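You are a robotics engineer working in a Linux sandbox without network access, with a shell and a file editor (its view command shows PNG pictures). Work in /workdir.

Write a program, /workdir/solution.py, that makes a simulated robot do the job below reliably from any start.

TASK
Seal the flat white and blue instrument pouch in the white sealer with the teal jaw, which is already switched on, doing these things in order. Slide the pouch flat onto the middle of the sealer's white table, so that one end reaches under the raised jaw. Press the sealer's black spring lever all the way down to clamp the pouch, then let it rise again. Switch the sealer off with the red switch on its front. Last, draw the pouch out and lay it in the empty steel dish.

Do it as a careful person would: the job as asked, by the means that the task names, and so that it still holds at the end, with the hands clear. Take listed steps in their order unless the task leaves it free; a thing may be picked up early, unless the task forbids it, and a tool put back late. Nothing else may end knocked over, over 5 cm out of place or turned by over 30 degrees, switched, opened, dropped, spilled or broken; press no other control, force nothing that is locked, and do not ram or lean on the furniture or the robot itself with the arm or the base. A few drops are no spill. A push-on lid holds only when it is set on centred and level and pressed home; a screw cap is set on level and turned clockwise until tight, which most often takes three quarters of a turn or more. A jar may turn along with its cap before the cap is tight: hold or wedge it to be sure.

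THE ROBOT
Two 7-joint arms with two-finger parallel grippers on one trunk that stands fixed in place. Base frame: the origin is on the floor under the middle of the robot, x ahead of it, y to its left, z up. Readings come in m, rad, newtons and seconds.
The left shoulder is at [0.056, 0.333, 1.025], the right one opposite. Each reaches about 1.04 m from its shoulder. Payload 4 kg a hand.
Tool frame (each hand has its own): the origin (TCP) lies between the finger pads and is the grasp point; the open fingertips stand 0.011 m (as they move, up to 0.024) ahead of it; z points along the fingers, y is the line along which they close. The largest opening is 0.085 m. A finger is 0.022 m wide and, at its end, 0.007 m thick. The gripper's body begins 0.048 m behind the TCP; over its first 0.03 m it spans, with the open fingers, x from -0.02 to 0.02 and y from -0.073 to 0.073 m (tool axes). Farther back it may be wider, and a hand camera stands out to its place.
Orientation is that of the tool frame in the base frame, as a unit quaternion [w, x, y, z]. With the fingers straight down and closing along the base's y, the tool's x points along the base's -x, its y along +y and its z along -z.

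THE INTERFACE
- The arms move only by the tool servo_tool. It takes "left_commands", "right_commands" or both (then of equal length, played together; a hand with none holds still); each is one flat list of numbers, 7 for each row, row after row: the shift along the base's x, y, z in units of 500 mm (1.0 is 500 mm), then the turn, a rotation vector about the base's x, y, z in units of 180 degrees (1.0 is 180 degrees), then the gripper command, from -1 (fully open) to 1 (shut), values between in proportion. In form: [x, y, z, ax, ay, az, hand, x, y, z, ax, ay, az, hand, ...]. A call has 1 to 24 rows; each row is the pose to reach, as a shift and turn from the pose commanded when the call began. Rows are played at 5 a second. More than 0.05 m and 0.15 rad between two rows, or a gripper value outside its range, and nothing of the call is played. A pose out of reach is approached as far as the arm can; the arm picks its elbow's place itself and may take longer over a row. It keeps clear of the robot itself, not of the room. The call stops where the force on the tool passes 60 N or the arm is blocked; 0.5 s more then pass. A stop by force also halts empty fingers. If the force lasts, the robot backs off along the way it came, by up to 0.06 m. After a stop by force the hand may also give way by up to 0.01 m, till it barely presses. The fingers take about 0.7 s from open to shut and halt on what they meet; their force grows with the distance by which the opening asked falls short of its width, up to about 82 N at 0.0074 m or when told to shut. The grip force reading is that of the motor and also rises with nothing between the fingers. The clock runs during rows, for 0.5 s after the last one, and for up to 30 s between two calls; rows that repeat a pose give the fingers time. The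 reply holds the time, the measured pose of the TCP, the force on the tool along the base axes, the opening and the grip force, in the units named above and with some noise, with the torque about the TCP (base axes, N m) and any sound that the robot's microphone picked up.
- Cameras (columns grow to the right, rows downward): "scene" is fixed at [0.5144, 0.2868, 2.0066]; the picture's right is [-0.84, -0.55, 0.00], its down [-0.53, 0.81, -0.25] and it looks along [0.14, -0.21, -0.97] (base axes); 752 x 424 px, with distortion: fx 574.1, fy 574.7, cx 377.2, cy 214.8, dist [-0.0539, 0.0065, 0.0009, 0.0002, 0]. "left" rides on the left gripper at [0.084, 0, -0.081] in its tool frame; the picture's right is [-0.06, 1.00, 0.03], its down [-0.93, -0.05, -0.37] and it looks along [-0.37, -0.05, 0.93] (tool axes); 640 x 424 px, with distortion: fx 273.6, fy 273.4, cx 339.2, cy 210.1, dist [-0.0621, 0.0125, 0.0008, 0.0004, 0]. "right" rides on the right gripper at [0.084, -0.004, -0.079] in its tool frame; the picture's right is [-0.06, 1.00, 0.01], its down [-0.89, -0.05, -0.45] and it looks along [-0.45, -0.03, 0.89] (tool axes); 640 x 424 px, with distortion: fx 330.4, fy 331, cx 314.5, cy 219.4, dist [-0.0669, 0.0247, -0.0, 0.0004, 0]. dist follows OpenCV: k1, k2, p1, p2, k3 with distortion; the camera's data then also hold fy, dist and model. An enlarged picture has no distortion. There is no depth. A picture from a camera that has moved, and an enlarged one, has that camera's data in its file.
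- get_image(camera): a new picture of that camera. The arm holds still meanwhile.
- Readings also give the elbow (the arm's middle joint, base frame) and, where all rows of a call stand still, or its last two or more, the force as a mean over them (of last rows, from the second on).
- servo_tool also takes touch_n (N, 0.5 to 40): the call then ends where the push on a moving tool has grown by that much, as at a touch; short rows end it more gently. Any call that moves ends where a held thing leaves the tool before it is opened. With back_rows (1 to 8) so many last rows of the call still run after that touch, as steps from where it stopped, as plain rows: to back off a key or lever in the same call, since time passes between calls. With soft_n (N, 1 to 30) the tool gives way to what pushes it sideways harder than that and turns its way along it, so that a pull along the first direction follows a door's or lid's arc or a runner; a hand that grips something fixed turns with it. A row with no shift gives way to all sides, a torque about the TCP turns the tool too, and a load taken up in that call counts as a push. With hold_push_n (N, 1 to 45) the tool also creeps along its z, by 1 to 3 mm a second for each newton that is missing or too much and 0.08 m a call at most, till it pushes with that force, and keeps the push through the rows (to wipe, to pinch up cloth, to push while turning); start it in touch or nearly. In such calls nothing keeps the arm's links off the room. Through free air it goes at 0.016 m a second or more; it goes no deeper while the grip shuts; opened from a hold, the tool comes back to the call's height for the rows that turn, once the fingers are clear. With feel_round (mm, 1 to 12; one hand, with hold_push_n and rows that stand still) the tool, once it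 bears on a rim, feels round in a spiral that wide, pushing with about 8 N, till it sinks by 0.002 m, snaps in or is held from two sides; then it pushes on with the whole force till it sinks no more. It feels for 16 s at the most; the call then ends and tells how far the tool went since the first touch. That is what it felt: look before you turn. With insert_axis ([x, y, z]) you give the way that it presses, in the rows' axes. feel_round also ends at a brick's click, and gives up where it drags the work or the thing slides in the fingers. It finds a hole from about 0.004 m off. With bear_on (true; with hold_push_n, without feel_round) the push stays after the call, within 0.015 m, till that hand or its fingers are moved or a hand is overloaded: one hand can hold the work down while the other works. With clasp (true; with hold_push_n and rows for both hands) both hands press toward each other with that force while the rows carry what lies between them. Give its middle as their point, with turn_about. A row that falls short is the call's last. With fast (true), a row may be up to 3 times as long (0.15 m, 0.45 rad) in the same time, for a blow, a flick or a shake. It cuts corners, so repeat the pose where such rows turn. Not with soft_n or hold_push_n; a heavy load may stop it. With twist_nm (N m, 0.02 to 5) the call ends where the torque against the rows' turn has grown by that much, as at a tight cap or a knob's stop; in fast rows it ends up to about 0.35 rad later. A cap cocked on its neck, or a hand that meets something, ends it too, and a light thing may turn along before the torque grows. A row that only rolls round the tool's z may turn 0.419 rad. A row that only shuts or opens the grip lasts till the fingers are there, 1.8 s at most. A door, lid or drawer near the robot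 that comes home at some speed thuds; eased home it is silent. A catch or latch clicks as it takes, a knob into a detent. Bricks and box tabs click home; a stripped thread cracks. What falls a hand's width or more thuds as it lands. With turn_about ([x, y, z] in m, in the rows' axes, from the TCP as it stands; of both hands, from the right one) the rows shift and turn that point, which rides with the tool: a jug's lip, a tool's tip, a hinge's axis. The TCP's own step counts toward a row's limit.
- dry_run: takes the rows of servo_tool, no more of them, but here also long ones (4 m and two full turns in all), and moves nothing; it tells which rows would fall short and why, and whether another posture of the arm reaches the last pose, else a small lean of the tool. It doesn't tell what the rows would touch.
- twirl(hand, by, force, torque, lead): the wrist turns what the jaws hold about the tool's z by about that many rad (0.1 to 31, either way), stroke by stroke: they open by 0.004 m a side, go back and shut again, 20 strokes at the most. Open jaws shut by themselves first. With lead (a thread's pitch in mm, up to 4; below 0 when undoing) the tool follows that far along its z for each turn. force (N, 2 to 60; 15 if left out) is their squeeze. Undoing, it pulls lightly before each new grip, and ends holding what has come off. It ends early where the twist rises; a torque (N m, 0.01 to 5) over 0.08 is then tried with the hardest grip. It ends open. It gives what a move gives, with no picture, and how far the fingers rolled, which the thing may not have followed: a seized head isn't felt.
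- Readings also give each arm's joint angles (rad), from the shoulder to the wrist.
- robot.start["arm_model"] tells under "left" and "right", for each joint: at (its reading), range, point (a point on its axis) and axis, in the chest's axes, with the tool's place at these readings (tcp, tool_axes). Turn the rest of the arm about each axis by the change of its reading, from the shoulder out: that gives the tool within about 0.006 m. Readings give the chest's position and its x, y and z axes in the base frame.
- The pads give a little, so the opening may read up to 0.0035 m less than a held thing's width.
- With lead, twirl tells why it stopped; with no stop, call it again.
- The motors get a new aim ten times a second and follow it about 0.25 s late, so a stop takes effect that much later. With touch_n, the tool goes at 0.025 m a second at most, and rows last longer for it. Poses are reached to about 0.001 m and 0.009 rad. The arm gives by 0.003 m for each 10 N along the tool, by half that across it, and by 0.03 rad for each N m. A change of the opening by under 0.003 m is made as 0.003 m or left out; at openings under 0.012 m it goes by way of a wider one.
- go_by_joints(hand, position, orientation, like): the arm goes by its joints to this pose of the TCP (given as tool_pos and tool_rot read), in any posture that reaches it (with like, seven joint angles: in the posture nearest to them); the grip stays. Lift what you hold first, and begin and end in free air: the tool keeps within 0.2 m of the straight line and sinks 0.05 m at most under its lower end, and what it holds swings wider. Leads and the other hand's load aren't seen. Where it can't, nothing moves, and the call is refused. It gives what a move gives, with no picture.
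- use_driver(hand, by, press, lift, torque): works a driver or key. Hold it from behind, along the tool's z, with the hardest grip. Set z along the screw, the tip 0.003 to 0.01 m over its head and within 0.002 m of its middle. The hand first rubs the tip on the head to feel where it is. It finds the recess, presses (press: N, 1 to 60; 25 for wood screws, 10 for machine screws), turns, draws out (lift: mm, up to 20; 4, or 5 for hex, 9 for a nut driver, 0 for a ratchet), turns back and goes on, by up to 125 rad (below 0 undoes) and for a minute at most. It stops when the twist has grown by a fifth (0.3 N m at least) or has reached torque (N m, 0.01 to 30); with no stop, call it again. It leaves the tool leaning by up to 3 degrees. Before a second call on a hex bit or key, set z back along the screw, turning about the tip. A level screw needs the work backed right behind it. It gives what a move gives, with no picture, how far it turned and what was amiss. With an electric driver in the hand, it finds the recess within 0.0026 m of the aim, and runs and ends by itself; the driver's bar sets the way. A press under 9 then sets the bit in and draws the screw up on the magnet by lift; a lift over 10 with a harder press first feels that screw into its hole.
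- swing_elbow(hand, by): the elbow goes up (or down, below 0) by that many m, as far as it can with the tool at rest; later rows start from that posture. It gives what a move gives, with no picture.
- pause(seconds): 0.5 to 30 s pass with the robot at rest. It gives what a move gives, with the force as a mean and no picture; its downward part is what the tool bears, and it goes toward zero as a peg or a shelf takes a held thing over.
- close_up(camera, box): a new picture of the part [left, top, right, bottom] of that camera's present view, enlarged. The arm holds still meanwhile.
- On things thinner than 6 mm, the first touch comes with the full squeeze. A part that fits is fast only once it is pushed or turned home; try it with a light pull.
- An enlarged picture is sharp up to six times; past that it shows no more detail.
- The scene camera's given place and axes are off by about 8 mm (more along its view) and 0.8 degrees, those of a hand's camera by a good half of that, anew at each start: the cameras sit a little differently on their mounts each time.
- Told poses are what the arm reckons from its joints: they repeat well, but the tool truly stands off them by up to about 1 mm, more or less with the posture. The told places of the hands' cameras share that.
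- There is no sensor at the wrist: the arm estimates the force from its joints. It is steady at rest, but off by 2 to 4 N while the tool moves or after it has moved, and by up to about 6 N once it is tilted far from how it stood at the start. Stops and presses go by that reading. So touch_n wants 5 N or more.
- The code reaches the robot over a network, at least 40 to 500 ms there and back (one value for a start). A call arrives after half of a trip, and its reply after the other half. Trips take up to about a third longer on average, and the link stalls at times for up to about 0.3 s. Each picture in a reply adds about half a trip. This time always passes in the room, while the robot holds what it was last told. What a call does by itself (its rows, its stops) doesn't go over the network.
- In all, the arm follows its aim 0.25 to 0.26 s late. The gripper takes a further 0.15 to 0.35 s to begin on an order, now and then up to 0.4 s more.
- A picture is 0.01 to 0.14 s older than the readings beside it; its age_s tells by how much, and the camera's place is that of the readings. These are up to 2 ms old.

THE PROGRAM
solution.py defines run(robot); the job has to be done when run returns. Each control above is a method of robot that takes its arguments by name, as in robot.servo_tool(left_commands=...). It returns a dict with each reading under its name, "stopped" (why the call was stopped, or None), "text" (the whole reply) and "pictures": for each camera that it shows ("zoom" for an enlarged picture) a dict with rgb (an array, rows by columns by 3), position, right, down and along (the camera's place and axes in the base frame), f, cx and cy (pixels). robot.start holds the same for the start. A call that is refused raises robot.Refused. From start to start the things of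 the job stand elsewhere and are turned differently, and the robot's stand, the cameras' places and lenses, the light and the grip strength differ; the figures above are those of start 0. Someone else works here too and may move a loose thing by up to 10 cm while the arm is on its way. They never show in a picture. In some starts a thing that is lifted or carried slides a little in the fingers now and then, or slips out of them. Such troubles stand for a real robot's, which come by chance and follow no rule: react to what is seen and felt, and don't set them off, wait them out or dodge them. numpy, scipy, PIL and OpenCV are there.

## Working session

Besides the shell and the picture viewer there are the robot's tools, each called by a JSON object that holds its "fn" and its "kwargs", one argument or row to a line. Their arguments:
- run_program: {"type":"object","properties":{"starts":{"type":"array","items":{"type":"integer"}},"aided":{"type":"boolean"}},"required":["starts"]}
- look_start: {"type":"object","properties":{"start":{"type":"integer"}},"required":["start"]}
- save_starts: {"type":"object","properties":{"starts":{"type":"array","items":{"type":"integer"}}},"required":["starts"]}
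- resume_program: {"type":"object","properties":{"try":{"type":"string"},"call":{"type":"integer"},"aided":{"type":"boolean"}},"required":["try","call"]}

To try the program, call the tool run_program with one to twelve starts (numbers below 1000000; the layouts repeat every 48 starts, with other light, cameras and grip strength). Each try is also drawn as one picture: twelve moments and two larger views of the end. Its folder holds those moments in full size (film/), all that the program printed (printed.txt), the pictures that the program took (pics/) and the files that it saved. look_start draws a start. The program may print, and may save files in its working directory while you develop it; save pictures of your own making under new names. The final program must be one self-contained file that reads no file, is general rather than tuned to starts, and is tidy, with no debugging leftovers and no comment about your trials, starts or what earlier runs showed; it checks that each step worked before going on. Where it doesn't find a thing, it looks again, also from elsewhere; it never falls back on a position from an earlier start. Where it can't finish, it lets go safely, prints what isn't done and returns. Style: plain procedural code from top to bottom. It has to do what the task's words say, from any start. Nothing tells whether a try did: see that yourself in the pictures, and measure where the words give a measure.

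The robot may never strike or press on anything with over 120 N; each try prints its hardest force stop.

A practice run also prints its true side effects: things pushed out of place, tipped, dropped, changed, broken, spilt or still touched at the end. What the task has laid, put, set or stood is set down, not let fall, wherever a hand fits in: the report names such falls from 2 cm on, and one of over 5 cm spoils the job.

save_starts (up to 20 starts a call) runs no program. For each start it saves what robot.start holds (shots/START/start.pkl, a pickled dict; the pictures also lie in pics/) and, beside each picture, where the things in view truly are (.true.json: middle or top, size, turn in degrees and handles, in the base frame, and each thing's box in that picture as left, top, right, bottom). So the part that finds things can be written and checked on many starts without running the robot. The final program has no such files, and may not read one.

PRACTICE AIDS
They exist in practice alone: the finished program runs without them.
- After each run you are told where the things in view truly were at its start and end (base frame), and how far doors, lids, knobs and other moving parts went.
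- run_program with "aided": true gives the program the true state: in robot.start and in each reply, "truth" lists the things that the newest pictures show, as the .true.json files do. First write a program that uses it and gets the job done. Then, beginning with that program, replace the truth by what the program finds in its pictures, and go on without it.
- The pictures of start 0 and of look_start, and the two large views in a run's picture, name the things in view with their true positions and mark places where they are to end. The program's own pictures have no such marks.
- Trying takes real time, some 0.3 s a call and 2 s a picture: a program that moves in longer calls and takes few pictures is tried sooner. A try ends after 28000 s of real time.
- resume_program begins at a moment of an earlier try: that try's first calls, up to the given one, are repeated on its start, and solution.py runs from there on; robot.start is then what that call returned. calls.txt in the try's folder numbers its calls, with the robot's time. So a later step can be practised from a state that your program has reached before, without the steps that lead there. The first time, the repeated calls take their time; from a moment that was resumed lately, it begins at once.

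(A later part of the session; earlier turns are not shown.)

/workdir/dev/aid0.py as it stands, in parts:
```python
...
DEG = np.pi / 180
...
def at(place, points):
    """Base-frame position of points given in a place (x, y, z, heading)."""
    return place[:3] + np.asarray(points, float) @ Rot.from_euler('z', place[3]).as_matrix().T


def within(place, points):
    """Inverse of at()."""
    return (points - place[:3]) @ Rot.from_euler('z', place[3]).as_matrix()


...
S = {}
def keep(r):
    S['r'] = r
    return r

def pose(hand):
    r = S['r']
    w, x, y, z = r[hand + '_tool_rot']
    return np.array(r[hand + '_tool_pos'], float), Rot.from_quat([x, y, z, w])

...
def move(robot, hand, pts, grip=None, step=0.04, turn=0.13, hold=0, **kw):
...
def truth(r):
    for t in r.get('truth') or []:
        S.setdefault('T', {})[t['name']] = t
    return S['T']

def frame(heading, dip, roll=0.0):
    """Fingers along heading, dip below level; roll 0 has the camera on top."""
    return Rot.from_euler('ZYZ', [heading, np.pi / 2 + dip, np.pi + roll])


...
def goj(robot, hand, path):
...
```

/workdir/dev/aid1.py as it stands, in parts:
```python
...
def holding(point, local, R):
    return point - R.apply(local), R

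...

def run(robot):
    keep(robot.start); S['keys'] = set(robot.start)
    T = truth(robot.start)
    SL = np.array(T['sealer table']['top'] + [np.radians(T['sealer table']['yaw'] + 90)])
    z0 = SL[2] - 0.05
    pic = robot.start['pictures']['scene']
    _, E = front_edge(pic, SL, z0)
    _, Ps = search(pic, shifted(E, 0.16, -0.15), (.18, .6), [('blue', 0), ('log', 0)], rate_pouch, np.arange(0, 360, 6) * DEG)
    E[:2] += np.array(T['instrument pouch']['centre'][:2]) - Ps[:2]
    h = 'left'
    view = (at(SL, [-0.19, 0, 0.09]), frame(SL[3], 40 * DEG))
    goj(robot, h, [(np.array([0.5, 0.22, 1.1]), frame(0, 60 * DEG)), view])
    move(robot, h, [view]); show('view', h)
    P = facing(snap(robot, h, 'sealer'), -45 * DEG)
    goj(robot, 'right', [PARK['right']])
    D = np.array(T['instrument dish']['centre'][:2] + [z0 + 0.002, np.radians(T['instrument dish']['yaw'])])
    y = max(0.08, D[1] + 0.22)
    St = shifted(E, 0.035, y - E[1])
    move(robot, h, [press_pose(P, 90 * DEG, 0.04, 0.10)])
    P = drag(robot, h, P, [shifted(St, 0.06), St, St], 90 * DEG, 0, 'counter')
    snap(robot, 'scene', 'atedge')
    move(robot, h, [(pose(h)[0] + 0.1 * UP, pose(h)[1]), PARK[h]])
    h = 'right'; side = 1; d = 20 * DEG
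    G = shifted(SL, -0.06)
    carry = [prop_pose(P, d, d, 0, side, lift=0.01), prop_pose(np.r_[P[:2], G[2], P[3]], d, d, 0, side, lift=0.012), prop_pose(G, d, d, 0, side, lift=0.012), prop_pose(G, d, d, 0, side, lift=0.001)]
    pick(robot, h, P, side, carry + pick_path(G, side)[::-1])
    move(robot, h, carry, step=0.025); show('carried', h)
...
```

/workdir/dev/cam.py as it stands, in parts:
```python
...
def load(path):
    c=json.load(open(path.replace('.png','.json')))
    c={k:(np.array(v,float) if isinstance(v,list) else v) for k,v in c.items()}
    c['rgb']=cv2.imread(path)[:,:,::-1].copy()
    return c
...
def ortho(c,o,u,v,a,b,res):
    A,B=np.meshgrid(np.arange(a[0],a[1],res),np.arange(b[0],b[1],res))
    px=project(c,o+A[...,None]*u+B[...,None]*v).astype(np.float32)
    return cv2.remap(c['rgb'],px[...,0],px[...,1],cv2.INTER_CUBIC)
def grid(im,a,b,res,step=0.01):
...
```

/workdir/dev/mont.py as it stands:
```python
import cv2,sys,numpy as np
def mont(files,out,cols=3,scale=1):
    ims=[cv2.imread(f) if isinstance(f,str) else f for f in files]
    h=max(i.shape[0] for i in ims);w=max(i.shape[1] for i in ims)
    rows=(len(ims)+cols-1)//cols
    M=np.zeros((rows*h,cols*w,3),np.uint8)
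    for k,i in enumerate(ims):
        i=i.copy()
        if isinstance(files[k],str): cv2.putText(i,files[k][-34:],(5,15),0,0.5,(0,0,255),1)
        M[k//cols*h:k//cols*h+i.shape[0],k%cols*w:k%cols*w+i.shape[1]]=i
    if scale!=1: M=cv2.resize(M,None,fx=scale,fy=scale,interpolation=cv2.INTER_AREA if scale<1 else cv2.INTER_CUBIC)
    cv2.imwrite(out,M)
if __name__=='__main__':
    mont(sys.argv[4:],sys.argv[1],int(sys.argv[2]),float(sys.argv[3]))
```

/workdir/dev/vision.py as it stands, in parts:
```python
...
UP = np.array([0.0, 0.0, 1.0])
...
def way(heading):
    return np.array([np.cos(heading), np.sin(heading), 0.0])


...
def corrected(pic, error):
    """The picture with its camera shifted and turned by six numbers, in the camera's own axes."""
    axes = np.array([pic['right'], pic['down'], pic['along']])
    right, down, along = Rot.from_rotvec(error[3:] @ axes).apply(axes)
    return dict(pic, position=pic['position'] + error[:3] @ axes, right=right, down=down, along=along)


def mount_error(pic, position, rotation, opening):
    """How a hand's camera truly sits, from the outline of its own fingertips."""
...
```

```bash
cd /workdir; cat > dev/pk.py <<'E'
import sys,pickle,glob,cv2,numpy as np
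from mont import mont
d=sys.argv[1]; ims=[]
for n in sys.argv[4:]:
    f=glob.glob(f'{d}/s{int(n):02d}_*.pkl')[0]
    im=pickle.load(open(f,'rb'))['pic']['rgb'][:,:640,::-1].copy(); cv2.putText(im,f.split('/')[-1],(5,20),0,0.7,(0,0,255),2); ims.append(im)
mont(ims,'/workdir/view/a.png',int(sys.argv[2]),float(sys.argv[3]))
E
ls runs/007_start3 | tr '\n' ' '; python3 dev/pk.py runs/007_start3 4 0.72 1 2 4 8 10 15 18 20 22 23 30 35
```

```text
calls.txt film film.png log.txt pics printed.txt s01_sealer.pkl s02_counter_above.pkl s03_counter_on.pkl s04_counter_on.pkl s05_counter_on.pkl s06_counter_after.pkl s07_atedge.pkl s08_prepick.pkl s09_propped.pkl s10_held.pkl s11_ontable.pkl s12_released.pkl s13_table.pkl s14_in_above.pkl s15_in_on.pkl s16_in_on.pkl s17_in_after.pkl s18_lever.pkl s19_lever.pkl s20_lever.pkl s21_risen.pkl s22_switch_on.pkl s23_switch_near.pkl s24_switch_off.pkl s25_table.pkl s26_out_above.pkl s27_out_on.pkl s28_out_on.pkl s29_out_after.pkl s30_dish.pkl s31_prepick.pkl s32_propped.pkl s33_held.pkl s34_overdish.pkl s35_overdish.pkl s36_opened.pkl s37_down.pkl s38_down.pkl s39_final.pkl solution.py 
```

View /workdir/view/a.png

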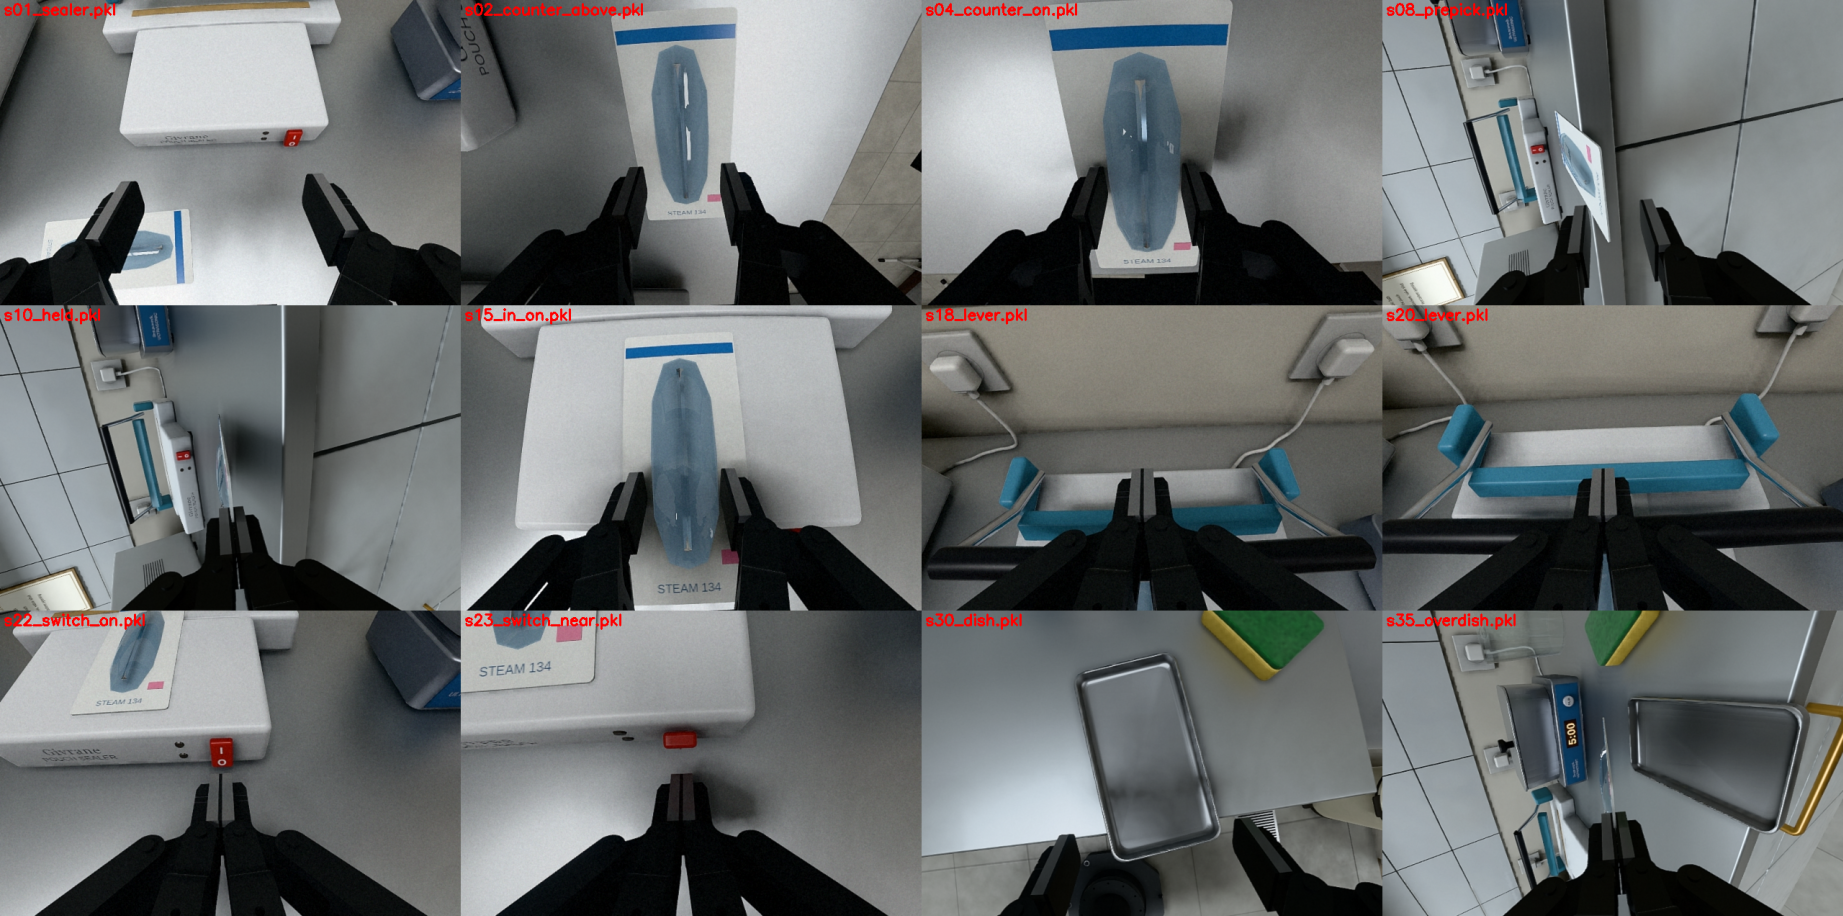

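```bash
cd /workdir; grep -n "110\.\|111\." runs/007_start3/calls.txt; python3 - <<'E'
s=open('dev/aid0.py').read()+open('dev/aid1.py').read()
s=s[:s.index('def run(robot)')]+'''
def run(robot):
    keep(robot.pause(seconds=0.5)); S['keys'] = set(S['r'])
    SL = np.array([0.861, 0.229, 0.916, 3 * DEG]); h = 'left'
    def lever(a):
        bar = np.array([0.14, 0, 0.03]) + Rot.from_euler('y', -a * DEG).apply([-0.105, 0, 0.09])
        return holding(at(SL, bar), [-0.022, 0, 0.005], frame(SL[3], 30 * DEG))
    p, R = lever(-8)
    if S['r']['clock'] < 20:
        goj(robot, h, [(np.array([0.5, 0.22, 1.1]), frame(0, 60 * DEG)), (p, R)])
    move(robot, h, [(p, R)], grip=1)
    for a in (0, 4, 8, 16, 20, 22, 24, 26, 28, 30, 32):
        move(robot, h, [lever(a)], step=0.004, hold=2)
        r = S['r']; T = truth(robot.get_image(camera='left'))
        b = within(SL, pose(h)[0] + pose(h)[1].apply([-0.022, 0, 0.005])) - [0.14, 0, 0.03]
        print(a, 'meas %.1f r %.4f' % (40.6 - np.degrees(np.arctan2(b[2], -b[0])), np.hypot(b[0], b[2])), 'true', T['sealer lever']['now'], r['left_ft_force'], r.get('heard'), r['left_joint angles'][5])
        if np.linalg.norm(r['left_ft_force']) > 42: break
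    move(robot, h, [lever(a) for a in range(20, -9, -4)], step=0.01)
'''
open('solution.py','w').write(s)
E
```

```text
48:48 110.7 s servo_tool
49:49 111.0 s get_image
```

{"fn": "run_program", "kwargs": {
  "starts": [3],
  "aided": true
}}

```text
start 3: the program ran to its end; ended at 40 s after 26 calls; force stops 0; side effects: the hand isn't clear of sealer bar; picture: runs/008_start3/film.png
truly, at the start (base frame, m): instrument pouch middle [0.634, 0.341, 0.87], turned -173.0 degrees; sealer table top [0.861, 0.229, 0.916], turned -87.0 degrees; sealer lever middle [0.922, 0.231, 0.991], turned to -0.0 degrees (shut 0.0, open 28.0); instrument dish middle [0.582, -0.206, 0.874], turned 8.0 degrees; autoclave power switch middle [0.604, 0.613, 1.035], turned to -12.0 degrees (shut -12.0, open 12.0); autoclave start button middle [0.607, 0.563, 1.036], slid to -0.0 (shut 0.0, open 0.003); autoclave vent valve middle [0.599, 0.587, 0.951], turned to 0.0 degrees (shut 0.0, open 90.0); autoclave door middle [0.611, 0.788, 1.007], turned to 0.0 degrees (shut 0.0, open 105.0)
truly, at the end (base frame, m): instrument pouch middle [0.634, 0.341, 0.87], turned -173.0 degrees; sealer lever middle [0.922, 0.231, 0.991], turned to -0.0 degrees (shut 0.0, open 28.0); instrument dish middle [0.582, -0.206, 0.874], turned 8.0 degrees; pouch sealer middle [0.886, 0.23, 0.916], turned -87.0 degrees; autoclave plug middle [1.104, 0.47, 1.016], turned -87.0 degrees; pouch sealer cord middle [1.084, 0.041, 0.896]; pouch sealer plug middle [1.125, 0.0, 1.016], turned -87.0 degrees; autoclave cord middle [1.064, 0.522, 0.895]; ultrasonic bath lid middle [0.891, -0.14, 1.001], turned to -0.0 degrees (shut 0.0, open 100.0); cleaning drawer middle [0.714,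 0.332, 0.723], slid to 0.0 (shut 0.0, open 0.45); ultrasonic bath middle [0.894, -0.14, 0.931], turned -87.0 degrees
truly, parts that move: sealer lever turns from 0 (shut) to 28 (open) degrees: -0 at the start, -0 to 28 on the way, -0 at the end; autoclave power switch turns from -12 (shut) to 12 (open) degrees: -12 at the start, -12 to -12 on the way, -12 at the end; autoclave start button slides from 0 (shut) to 3 (open) mm: -0 at the start, -0 to -0 on the way, -0 at the end; autoclave vent valve turns from 0 (shut) to 90 (open) degrees: 0 at the start, 0 to 0 on the way, 0 at the end; autoclave door turns from 0 (shut) to 105 (open) degrees: 0 at the start, 0 to 0 on the way, 0 at the end; cleaning drawer slides from 0 (shut) to 450 (open) mm: 0 at the start, 0 to 0 on the way, 0 at the end; ultrasonic bath lid turns from 0 (shut) to 100 (open) degrees: -0 at the start, -0 to -0 on the way, -0 at the end
0 meas -0.1 r 0.1383 true -0.0 [2.4, -0.4, -0.3] None 0.227
4 meas 1.8 r 0.1391 true 1.0 [7.2, 1.5, 3.1] None 0.185
8 meas 6.4 r 0.1401 true 5.6 [7.6, 1.0, 6.2] None 0.15
16 meas 13.3 r 0.1415 true 12.6 [4.1, 2.2, 13.5] None 0.082
20 meas 18.4 r 0.1409 true 17.7 [1.2, 2.3, 17.7] None 0.052
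22 meas 21.4 r 0.1381 true 20.7 [3.3, 1.8, 17.2] None 0.035
24 meas 23.9 r 0.1384 true 23.1 [3.5, 1.7, 18.7] None 0.012
26 meas 25.4 r 0.1385 true 24.7 [1.4, 1.6, 20.0] None -0.005
28 meas 27.5 r 0.1380 true 26.7 [2.7, 0.9, 21.1] thud -0.009
30 meas 28.7 r 0.1383 true 28.0 [3.3, 0.3, 23.6] None -0.047
32 meas 21.3 r 0.1365 true 20.2 [11.1, 1.7, 13.1] None -0.054
```

```bash
cd /workdir/dev; cat > m3.py <<'E'
from vision import *
import cam,pickle,glob
from mont import mont
d='/workdir/runs/007_start3'
L=lambda n: pickle.load(open(glob.glob(f'{d}/s{n:02d}_*')[0],'rb'))
def err(s):
    h=s['cam'];n=s['now']
    return mount_error(s['pic'],np.array(n[h+'_tool_pos']),Rot.from_quat(np.roll(n[h+'_tool_rot'],-1)),n[h+'_opening'])
for n in (1,2,13,14,30,39,12):
    e,k=err(L(n)); print(n,L(n)['cam'],(e[:3]*1000).round(1),(e[3:]/DEG).round(2),k)
ER={'left':err(L(1))[0],'right':err(L(30))[0]}
def C(n): s=L(n); return corrected(s['pic'],ER[s['cam']]),s['truth']
ims=[]
a=(-.10,.10);b=(-.06,.06);r=0.00025
for n in (2,14):
    c,T=C(n);p=T['instrument pouch'];y=(p['yaw']+90)*DEG
    ims.append(cam.grid(cam.ortho(c,np.array(p['centre'][:2]+[p['foot_top_z'][0]+.0007]),way(y),way(y+np.pi/2),a,b,r),a,b,r))
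for n in (30,39):
    c,T=C(n);p=T['instrument dish'];y=p['yaw']*DEG
    ims.append(cam.grid(cam.ortho(c,np.array(p['centre'][:2]+[p['foot_top_z'][1]]),way(y),way(y+np.pi/2),a,b,r),a,b,r))
a=(-.16,.16);b=(-.125,.095);r=0.0004
for n in (1,21):
    c,T=C(n);p=T['sealer table'];y=(p['yaw']+90)*DEG
    ims.append(cam.grid(cam.ortho(c,np.array(p['top']),way(y+np.pi/2),way(y),a,b,r),a,b,r))
mont(ims,'/workdir/view/a.png',2)
ims=[]
a=(-.095,-.04);b=(-.05,.0);r=0.00012
for n in (1,22,24,25):
    c,T=C(n)
    ims.append(cam.grid(cam.ortho(c,np.array(p['top'])-0.1126*way(y),way(y+np.pi/2),UP,a,b,r),a,b,r))
mont(ims,'/workdir/view/b.png',4,0.8)
E
python3 m3.py
```

```text
1 left [ 1.7  0.7 -0. ] [ 0.04 -0.02 -0.08] 1.0
2 left [1.6 0.9 0.6] [ 0.03 -0.02 -0.14] 0.9833333333333333
13 left [1.7 0.6 0.6] [ 0.03 -0.02 -0.24] 1.0
14 left [1.7 0.2 0.8] [ 0.04 -0.01 -0.15] 1.0
30 right [ 4.  -2.6 -2.9] [0.05 0.02 0.09] 0.9
39 right [ 4.6 -1.5 -1.8] [0.04 0.07 0.41] 0.8833333333333333
12 right [  4.4  -5.9 -18.1] [-0.    0.04  0.06] 0.7166666666666667
```

View /workdir/view/a.png

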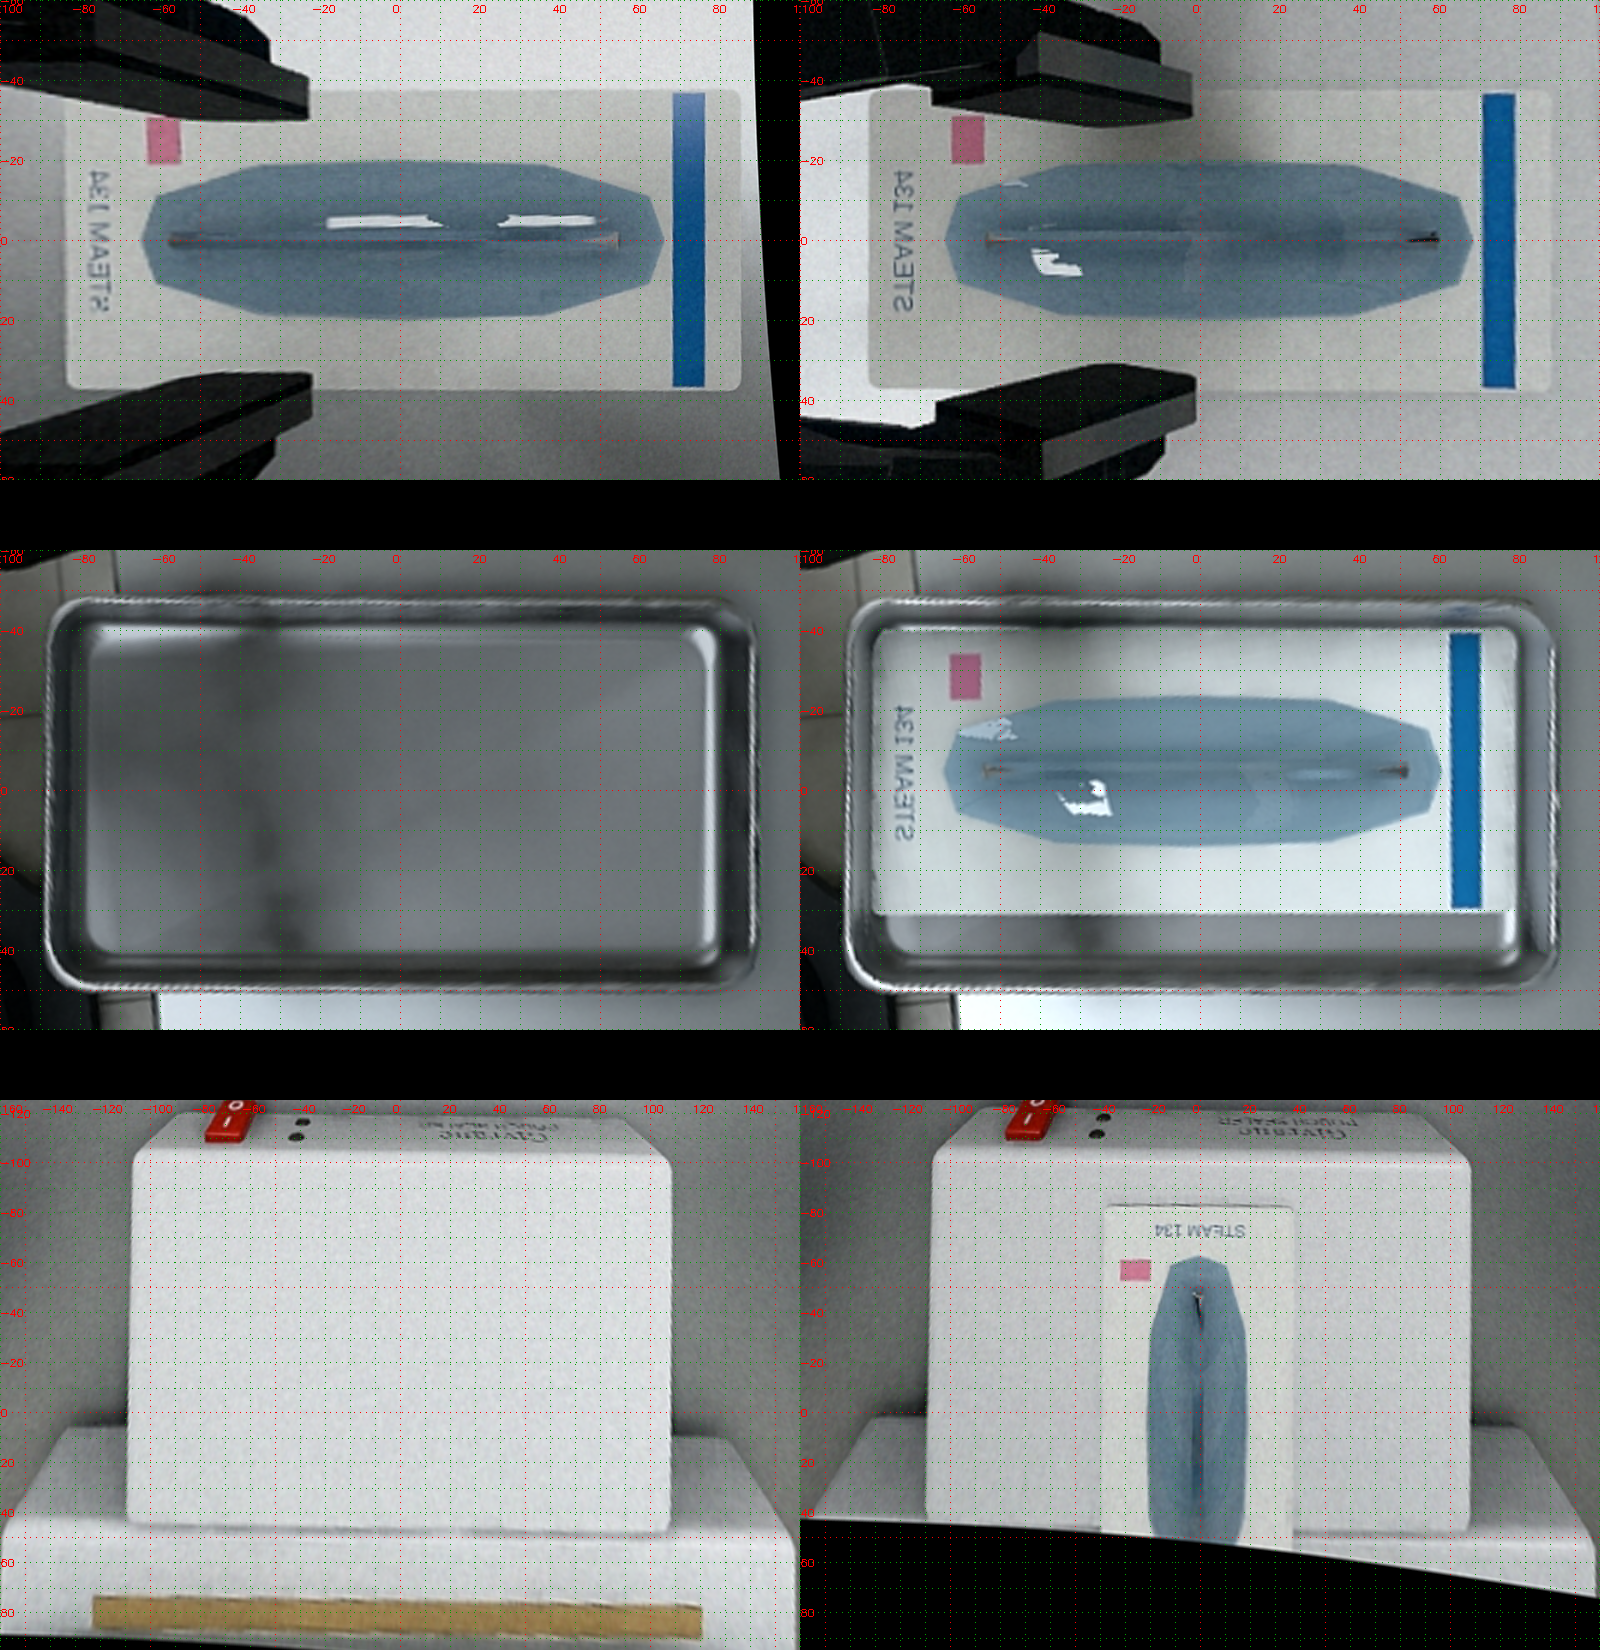

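View /workdir/view/b.png

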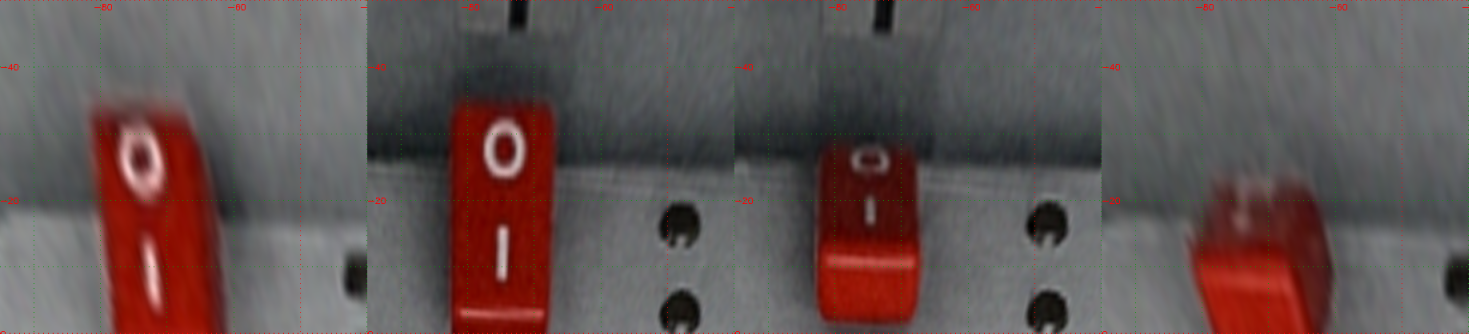

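```bash
cd /workdir && ls -la . dev runs && cat dev/vision.py
```

```text
.:
total 52
drwxr-xr-x  8 agent agent  4096 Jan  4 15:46 .
drwxr-xr-x 22 root  root   4096 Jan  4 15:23 ..
drwxr-xr-x  2 agent agent  4096 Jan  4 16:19 dev
drwxr-xr-x  2 agent agent  4096 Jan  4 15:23 pics
drwxr-xr-x 13 agent agent  4096 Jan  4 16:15 runs
drwxr-xr-x 38 agent agent  4096 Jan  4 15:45 shots
-rw-r--r--  1 agent agent 19852 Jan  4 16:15 solution.py
drwxr-xr-x  3 agent agent  4096 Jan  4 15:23 start0
drwxr-xr-x  2 agent agent  4096 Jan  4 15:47 view

dev:
total 88
drwxr-xr-x 2 agent agent  4096 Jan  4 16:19 .
drwxr-xr-x 8 agent agent  4096 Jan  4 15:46 ..
-rw-r--r-- 1 agent agent 15703 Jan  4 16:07 aid0.py
-rw-r--r-- 1 agent agent  8454 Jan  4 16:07 aid1.py
-rw-r--r-- 1 agent agent  2128 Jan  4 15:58 base.py
-rw-r--r-- 1 agent agent  1552 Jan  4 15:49 cam.py
-rw-r--r-- 1 agent agent  3326 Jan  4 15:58 kin.py
-rw-r--r-- 1 agent agent  1180 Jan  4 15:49 m1.py
-rw-r--r-- 1 agent agent   903 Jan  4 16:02 m2.py
-rw-r--r-- 1 agent agent  1438 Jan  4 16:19 m3.py
-rw-r--r-- 1 agent agent   723 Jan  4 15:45 mont.py
-rw-r--r-- 1 agent agent   363 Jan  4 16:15 pk.py
-rw-r--r-- 1 agent agent   868 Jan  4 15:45 summ.py
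-rw-r--r-- 1 agent agent  1526 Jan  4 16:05 t1.py
-rw-r--r-- 1 agent agent 10288 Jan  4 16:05 vision.py

runs:
total 52
drwxr-xr-x 13 agent agent 4096 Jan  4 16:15 .
drwxr-xr-x  8 agent agent 4096 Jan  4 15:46 ..
drwxr-xr-x  4 agent agent 4096 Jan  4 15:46 003_start0
drwxr-xr-x  4 agent agent 4096 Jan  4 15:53 004_start0
drwxr-xr-x  4 agent agent 4096 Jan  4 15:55 005_start0
drwxr-xr-x  4 agent agent 4096 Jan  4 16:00 006_start0
drwxr-xr-x  4 agent agent 4096 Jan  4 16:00 006_start1
drwxr-xr-x  4 agent agent 4096 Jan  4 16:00 006_start13
drwxr-xr-x  4 agent agent 4096 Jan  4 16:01 006_start3
drwxr-xr-x  4 agent agent 4096 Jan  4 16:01 006_start6
drwxr-xr-x  4 agent agent 4096 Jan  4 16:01 006_start7
drwxr-xr-x  4 agent agent 4096 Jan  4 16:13 007_start3
drwxr-xr-x  4 agent agent 4096 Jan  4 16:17 008_start3
import cv2
import numpy as np
from scipy.optimize import least_squares
from scipy.spatial.transform import Rotation as Rot

UP = np.array([0.0, 0.0, 1.0])
DEG = np.pi / 180
CELL = 0.0025


def way(heading):
    return np.array([np.cos(heading), np.sin(heading), 0.0])


def wrap(angle, period=2 * np.pi):
    return (angle + period / 2) % period - period / 2


def at(place, points):
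    """Base-frame position of points given in a place (x, y, z, heading)."""
    return place[:3] + np.asarray(points, float) @ Rot.from_euler('z', place[3]).as_matrix().T


def within(place, points):
    """Inverse of at()."""
    return (points - place[:3]) @ Rot.from_euler('z', place[3]).as_matrix()


def shifted(place, ahead=0.0, left=0.0, up=0.0, turn=0.0):
    return np.r_[at(place, [ahead, left, up]), place[3] + turn]


def project(pic, points):
    d = points - pic['position']
    z = np.maximum(d @ pic['along'], 1e-3)
    x, y = d @ pic['right'] / z, d @ pic['down'] / z
    k1, k2, p1, p2, k3 = pic.get('dist', np.zeros(5))
    r = np.minimum(x * x + y * y, 3.0)
    x, y = np.clip(x, -3, 3), np.clip(y, -3, 3)
    s = 1 + r * (k1 + r * (k2 + r * k3))
    return np.stack([pic['cx'] + pic['f'] * (x * s + 2 * p1 * x * y + p2 * (r + 2 * x * x)),
                     pic['cy'] + pic.get('fy', pic['f']) * (y * s + p1 * (r + 2 * y * y) + 2 * p2 * x * y)], -1)


def shade(pic, kind):
    """One number a pixel that hardly depends on the exposure."""
    r, g, b = cv2.split(cv2.GaussianBlur(np.asarray(pic['rgb'], np.float32), (0, 0), 0.7))
    grey = (r + g + b) / 3 + 15
    if kind == 'light':
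        return grey / 128
    if kind == 'log':
        return np.log(grey)
    return {'blue': b - r, 'teal': np.minimum(g, b) - r, 'red': r - np.maximum(g, b)}[kind] / grey


def sample(image, pixels):
    pixels = pixels.astype(np.float32)
    return cv2.remap(image, pixels[..., 0], pixels[..., 1], cv2.INTER_LINEAR, borderMode=cv2.BORDER_REPLICATE)


def in_view(pic, pixels, margin=1):
    rows, columns = pic['rgb'].shape[:2]
    return ((pixels >= margin) & (pixels <= [columns - 1 - margin, rows - 1 - margin])).all(-1)


def patch(plan, x0, x1, y0, y1):
    """For each cell of a plan view, the mean over a rectangle that lies so far from it."""
    size = [2 * int(abs(d) / CELL / 2) + 1 for d in (x1 - x0, y1 - y0)]
    shift = [-round(c / 2 / CELL) for c in (y0 + y1, x0 + x1)]
    return np.roll(cv2.blur(plan, size), shift, (0, 1))


def search(pic, zone, extent, layers, rate, headings):
    """Best-rated place in a level zone. rate() gets turned plan views, one for each (shade, height)."""
    n = int((np.hypot(*extent) + 0.19) / CELL)
    x, y = np.meshgrid(*[np.arange(-n, n + 1) * CELL] * 2)
    grid = at(zone, np.stack([x, y, 0 * x], -1))
    plans = [sample(shade(pic, kind), project(pic, grid + height * UP)) for kind, height in layers]
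    seen = np.float32(in_view(pic, project(pic, grid)) & (abs(x) <= extent[0]) & (abs(y) <= extent[1]))
    best = (-np.inf, zone)
    for heading in headings:
        turn = cv2.getRotationMatrix2D((n, n), heading / DEG, 1)
        valid, *turned = [cv2.warpAffine(p, turn, x.shape) for p in [seen] + plans]
        rating = np.where(valid > 0.5, rate(*turned), -np.inf)
        cell = np.unravel_index(rating.argmax(), rating.shape)
        if rating[cell] > best[0]:
            best = (rating[cell], shifted(shifted(zone, turn=heading), x[cell], y[cell]))
    return best


def rate_pouch(blue, log):
    """A long pale blue blister between white margins, and a deep blue stripe ahead of it."""
    margins = [(x, x + 0.04, s * 0.025, s * 0.035) for x in (-0.055, -0.02, 0.02) for s in (-1, 1)]
    white = np.max([patch(blue, *m) for m in margins + [(-0.082, -0.072, -0.03, 0.03)]], 0)
    blister = np.min([patch(blue, x, x + 0.036, -0.015, 0.015) for x in (-0.054, -0.018, 0.018)], 0)
    stripe = np.min([patch(blue, 0.068, 0.075, s * 0.01, s * 0.034) for s in (-1, 1)], 0)
    even = np.exp(-np.ptp([patch(log, *m) for m in margins], axis=0))
    return even * np.sqrt(np.maximum(blister - white, 0) * np.maximum(stripe - white, 0))


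def rate_dish(log):
    """Four sharp rim lines round a smooth floor."""
    gx, gy = [cv2.Sobel(log, -1, i, 1 - i, scale=0.125) for i in (1, 0)]
    ends, sides = np.abs(gx) - np.abs(gy), np.abs(gy) - np.abs(gx)
    rims = [patch(ends, s * 0.083, s * 0.092, -0.035, 0.035) for s in (-1, 1)]
    rims += [patch(sides, 0, e * 0.075, s * 0.043, s * 0.052) for s in (-1, 1) for e in (-1, 1)]
    floor = patch(np.hypot(gx, gy), -0.06, 0.06, -0.024, 0.024)
    return np.exp(np.mean(np.log(np.maximum(rims, 1e-4)), 0)) - floor


def rate_sealer(table, teal, bar):
    """Two teal cheeks, a teal jaw between them and a black bar above, behind a white table."""
    plain = patch(teal, -0.07, -0.03, -0.08, 0.08)
    cheeks = [patch(teal, 0.095, 0.15, s * 0.145, s * 0.165) for s in (-1, 1)]
    colour = (cheeks[0] + cheeks[1] + patch(teal, 0.06, 0.09, -0.12, 0.12)) / 3 - plain
    black = np.maximum.reduce([patch(bar, 0.027, 0.043, y - 0.03, y + 0.03) for y in (-0.1, 0, 0.1)])
    return np.sqrt(np.maximum(colour, 0) * np.maximum(patch(table, -0.09, -0.01, -0.1, 0.1) - black, 0))


def edge(kind, a, b, n, signed=True):
    """n points from a to b. Seen from the camera, the shade is higher on the left of that way."""
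    a, b = np.array(a, float), np.array(b, float)
    return [(kind, signed, p, p + 0.001 * (b - a) / np.linalg.norm(b - a)) for p in np.linspace(a, b, n)]


def outline(kind, corners, z=0.0, signed=True):
    """Edges of a level polygon, given anticlockwise, with the higher shade inside."""
    corners = [np.array([x, y, z]) for x, y in corners]
    return [point for a, b in zip(corners, corners[1:] + corners[:1])
            for point in edge(kind, a + 0.15 * (b - a), b - 0.15 * (b - a),
                              2 + int(np.linalg.norm(b - a) / 0.006), signed)]


def fit(pic, edges, pixels_of, guess, spread, reaches):
    """Moves a model's edges onto those of the picture. Returns its numbers and the share that matches."""
    kinds, signed, points, ahead = [np.array(column) for column in zip(*edges)]
    images = {kind: shade(pic, kind) for kind in set(kinds)}
    spread = np.array(spread, float)
    change = np.zeros(len(guess))
    for reach in reaches:
        pixels = pixels_of(guess + change * spread, points)
        along = pixels_of(guess + change * spread, ahead) - pixels
        normal = along[:, ::-1] * [1, -1] / (np.linalg.norm(along, axis=1, keepdims=True) + 1e-9)
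        steps = np.arange(-reach - 1, reach + 1.01, 0.25)
        lines = pixels[:, None] + steps[:, None] * normal[:, None]
        values = sum(sample(image, lines) * (kinds == kind)[:, None] for kind, image in images.items())
        rise = values[:, 8:] - values[:, :-8]
        rise = np.where(signed[:, None], rise, np.abs(rise))
        peak = (rise * (1 - 0.3 * (steps[4:-4] / reach) ** 2)).argmax(1)
        weight = np.maximum(rise, 0) ** 2 * (np.abs(np.arange(rise.shape[1]) - peak[:, None]) <= 6) + 1e-12
        found = pixels + normal * (weight @ steps[4:-4] / weight.sum(1))[:, None]
        usable = in_view(pic, found, 3) & (rise.max(1) > 0.035)

        def misses(c):
            return ((pixels_of(guess + c * spread, points) - found) * normal).sum(1)[usable]

        scale = max(0.5, reach / 5)
        change = least_squares(lambda c: np.r_[misses(c), 0.5 * c.repeat(4)], change, loss='cauchy', f_scale=scale).x
    return guess + change * spread, np.sum(np.abs(misses(change)) < 1.5) / len(points)


def tip_lead(opening):
    """How far the fingertips stand ahead of the TCP."""
    return np.sqrt(0.0575 ** 2 - (opening / 2 - 0.0056) ** 2) - 0.033


def corrected(pic, error):
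    """The picture with its camera shifted and turned by six numbers, in the camera's own axes."""
    axes = np.array([pic['right'], pic['down'], pic['along']])
    right, down, along = Rot.from_rotvec(error[3:] @ axes).apply(axes)
    return dict(pic, position=pic['position'] + error[:3] @ axes, right=right, down=down, along=along)


def mount_error(pic, position, rotation, opening):
    """How a hand's camera truly sits, from the outline of its own fingertips."""
    y, z = opening / 2, tip_lead(opening)
    runs = [((-0.011, y, z - 0.03), (-0.011, y, z - 0.004), 12), ((-0.008, y, z), (0.008, y, z), 10),
            ((0.0102, y + 0.001, z - 0.0008), (0.0102, y + 0.0065, z - 0.0008), 5),
            ((0.011, y + 0.0075, z - 0.003), (0.011, y + 0.0075, z - 0.007), 3)]
    edges = []
    for a, b, n in runs:
        edges += edge('light', a, b, n) + edge('light', np.multiply(b, (1, -1, 1)), np.multiply(a, (1, -1, 1)), n)

    def pixels_of(error, points):
        return project(corrected(pic, error), position + rotation.apply(points))

    points, ahead = [position + rotation.apply([e[i] for e in edges]) for i in (2, 3)]
    along = project(pic, ahead) - project(pic, points)
    normal = 3 * along[:, ::-1] * [1, -1] / np.linalg.norm(along, axis=1, keepdims=True)
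    shifts = np.mgrid[-14:15, -14:15, -18:19:2].reshape(3, -1).T / 1000
    pixels = project(pic, points - (shifts @ [pic['right'], pic['down'], pic['along']])[:, None])
    log = shade(pic, 'log')
    contrast = np.minimum(sample(log, pixels + normal) - sample(log, pixels - normal), 1.2).mean(1)
    guess = np.r_[shifts[contrast.argmax()], 0, 0, 0]
    return fit(pic, edges, pixels_of, guess, [0.01] * 3 + [0.004] * 3, (5, 3, 2))


def front_edge(pic, sealer, level):
    """The counter's front edge before the sealer, as a place that heads into the counter."""
    log = shade(pic, 'log')
    x, y = np.meshgrid(np.arange(-0.52, -0.22, 0.001), np.arange(-0.5, 0.35, 0.005))
    best = (0.0, None)
    for heading in np.arange(-25, 25.1, 0.25) * DEG:
        place = np.r_[sealer[:2], level, heading]
        pixels = project(pic, at(place, np.stack([x, y, 0 * x], -1)))
        plan = cv2.blur(sample(log, pixels), (3, 3))
        steps = [np.abs(np.roll(plan, -k, 1) - np.roll(plan, k, 1)) for k in (3, 8)]
        rating = (np.minimum(np.minimum(*steps), 0.4) + 0.1 * steps[0]) * in_view(pic, pixels, 6)
        rating = rating.mean(0)[8:-8]
        if rating.max() > best[0]:
            best = (rating.max(), shifted(place, x[0, 8 + rating.argmax()]))
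    return best
```

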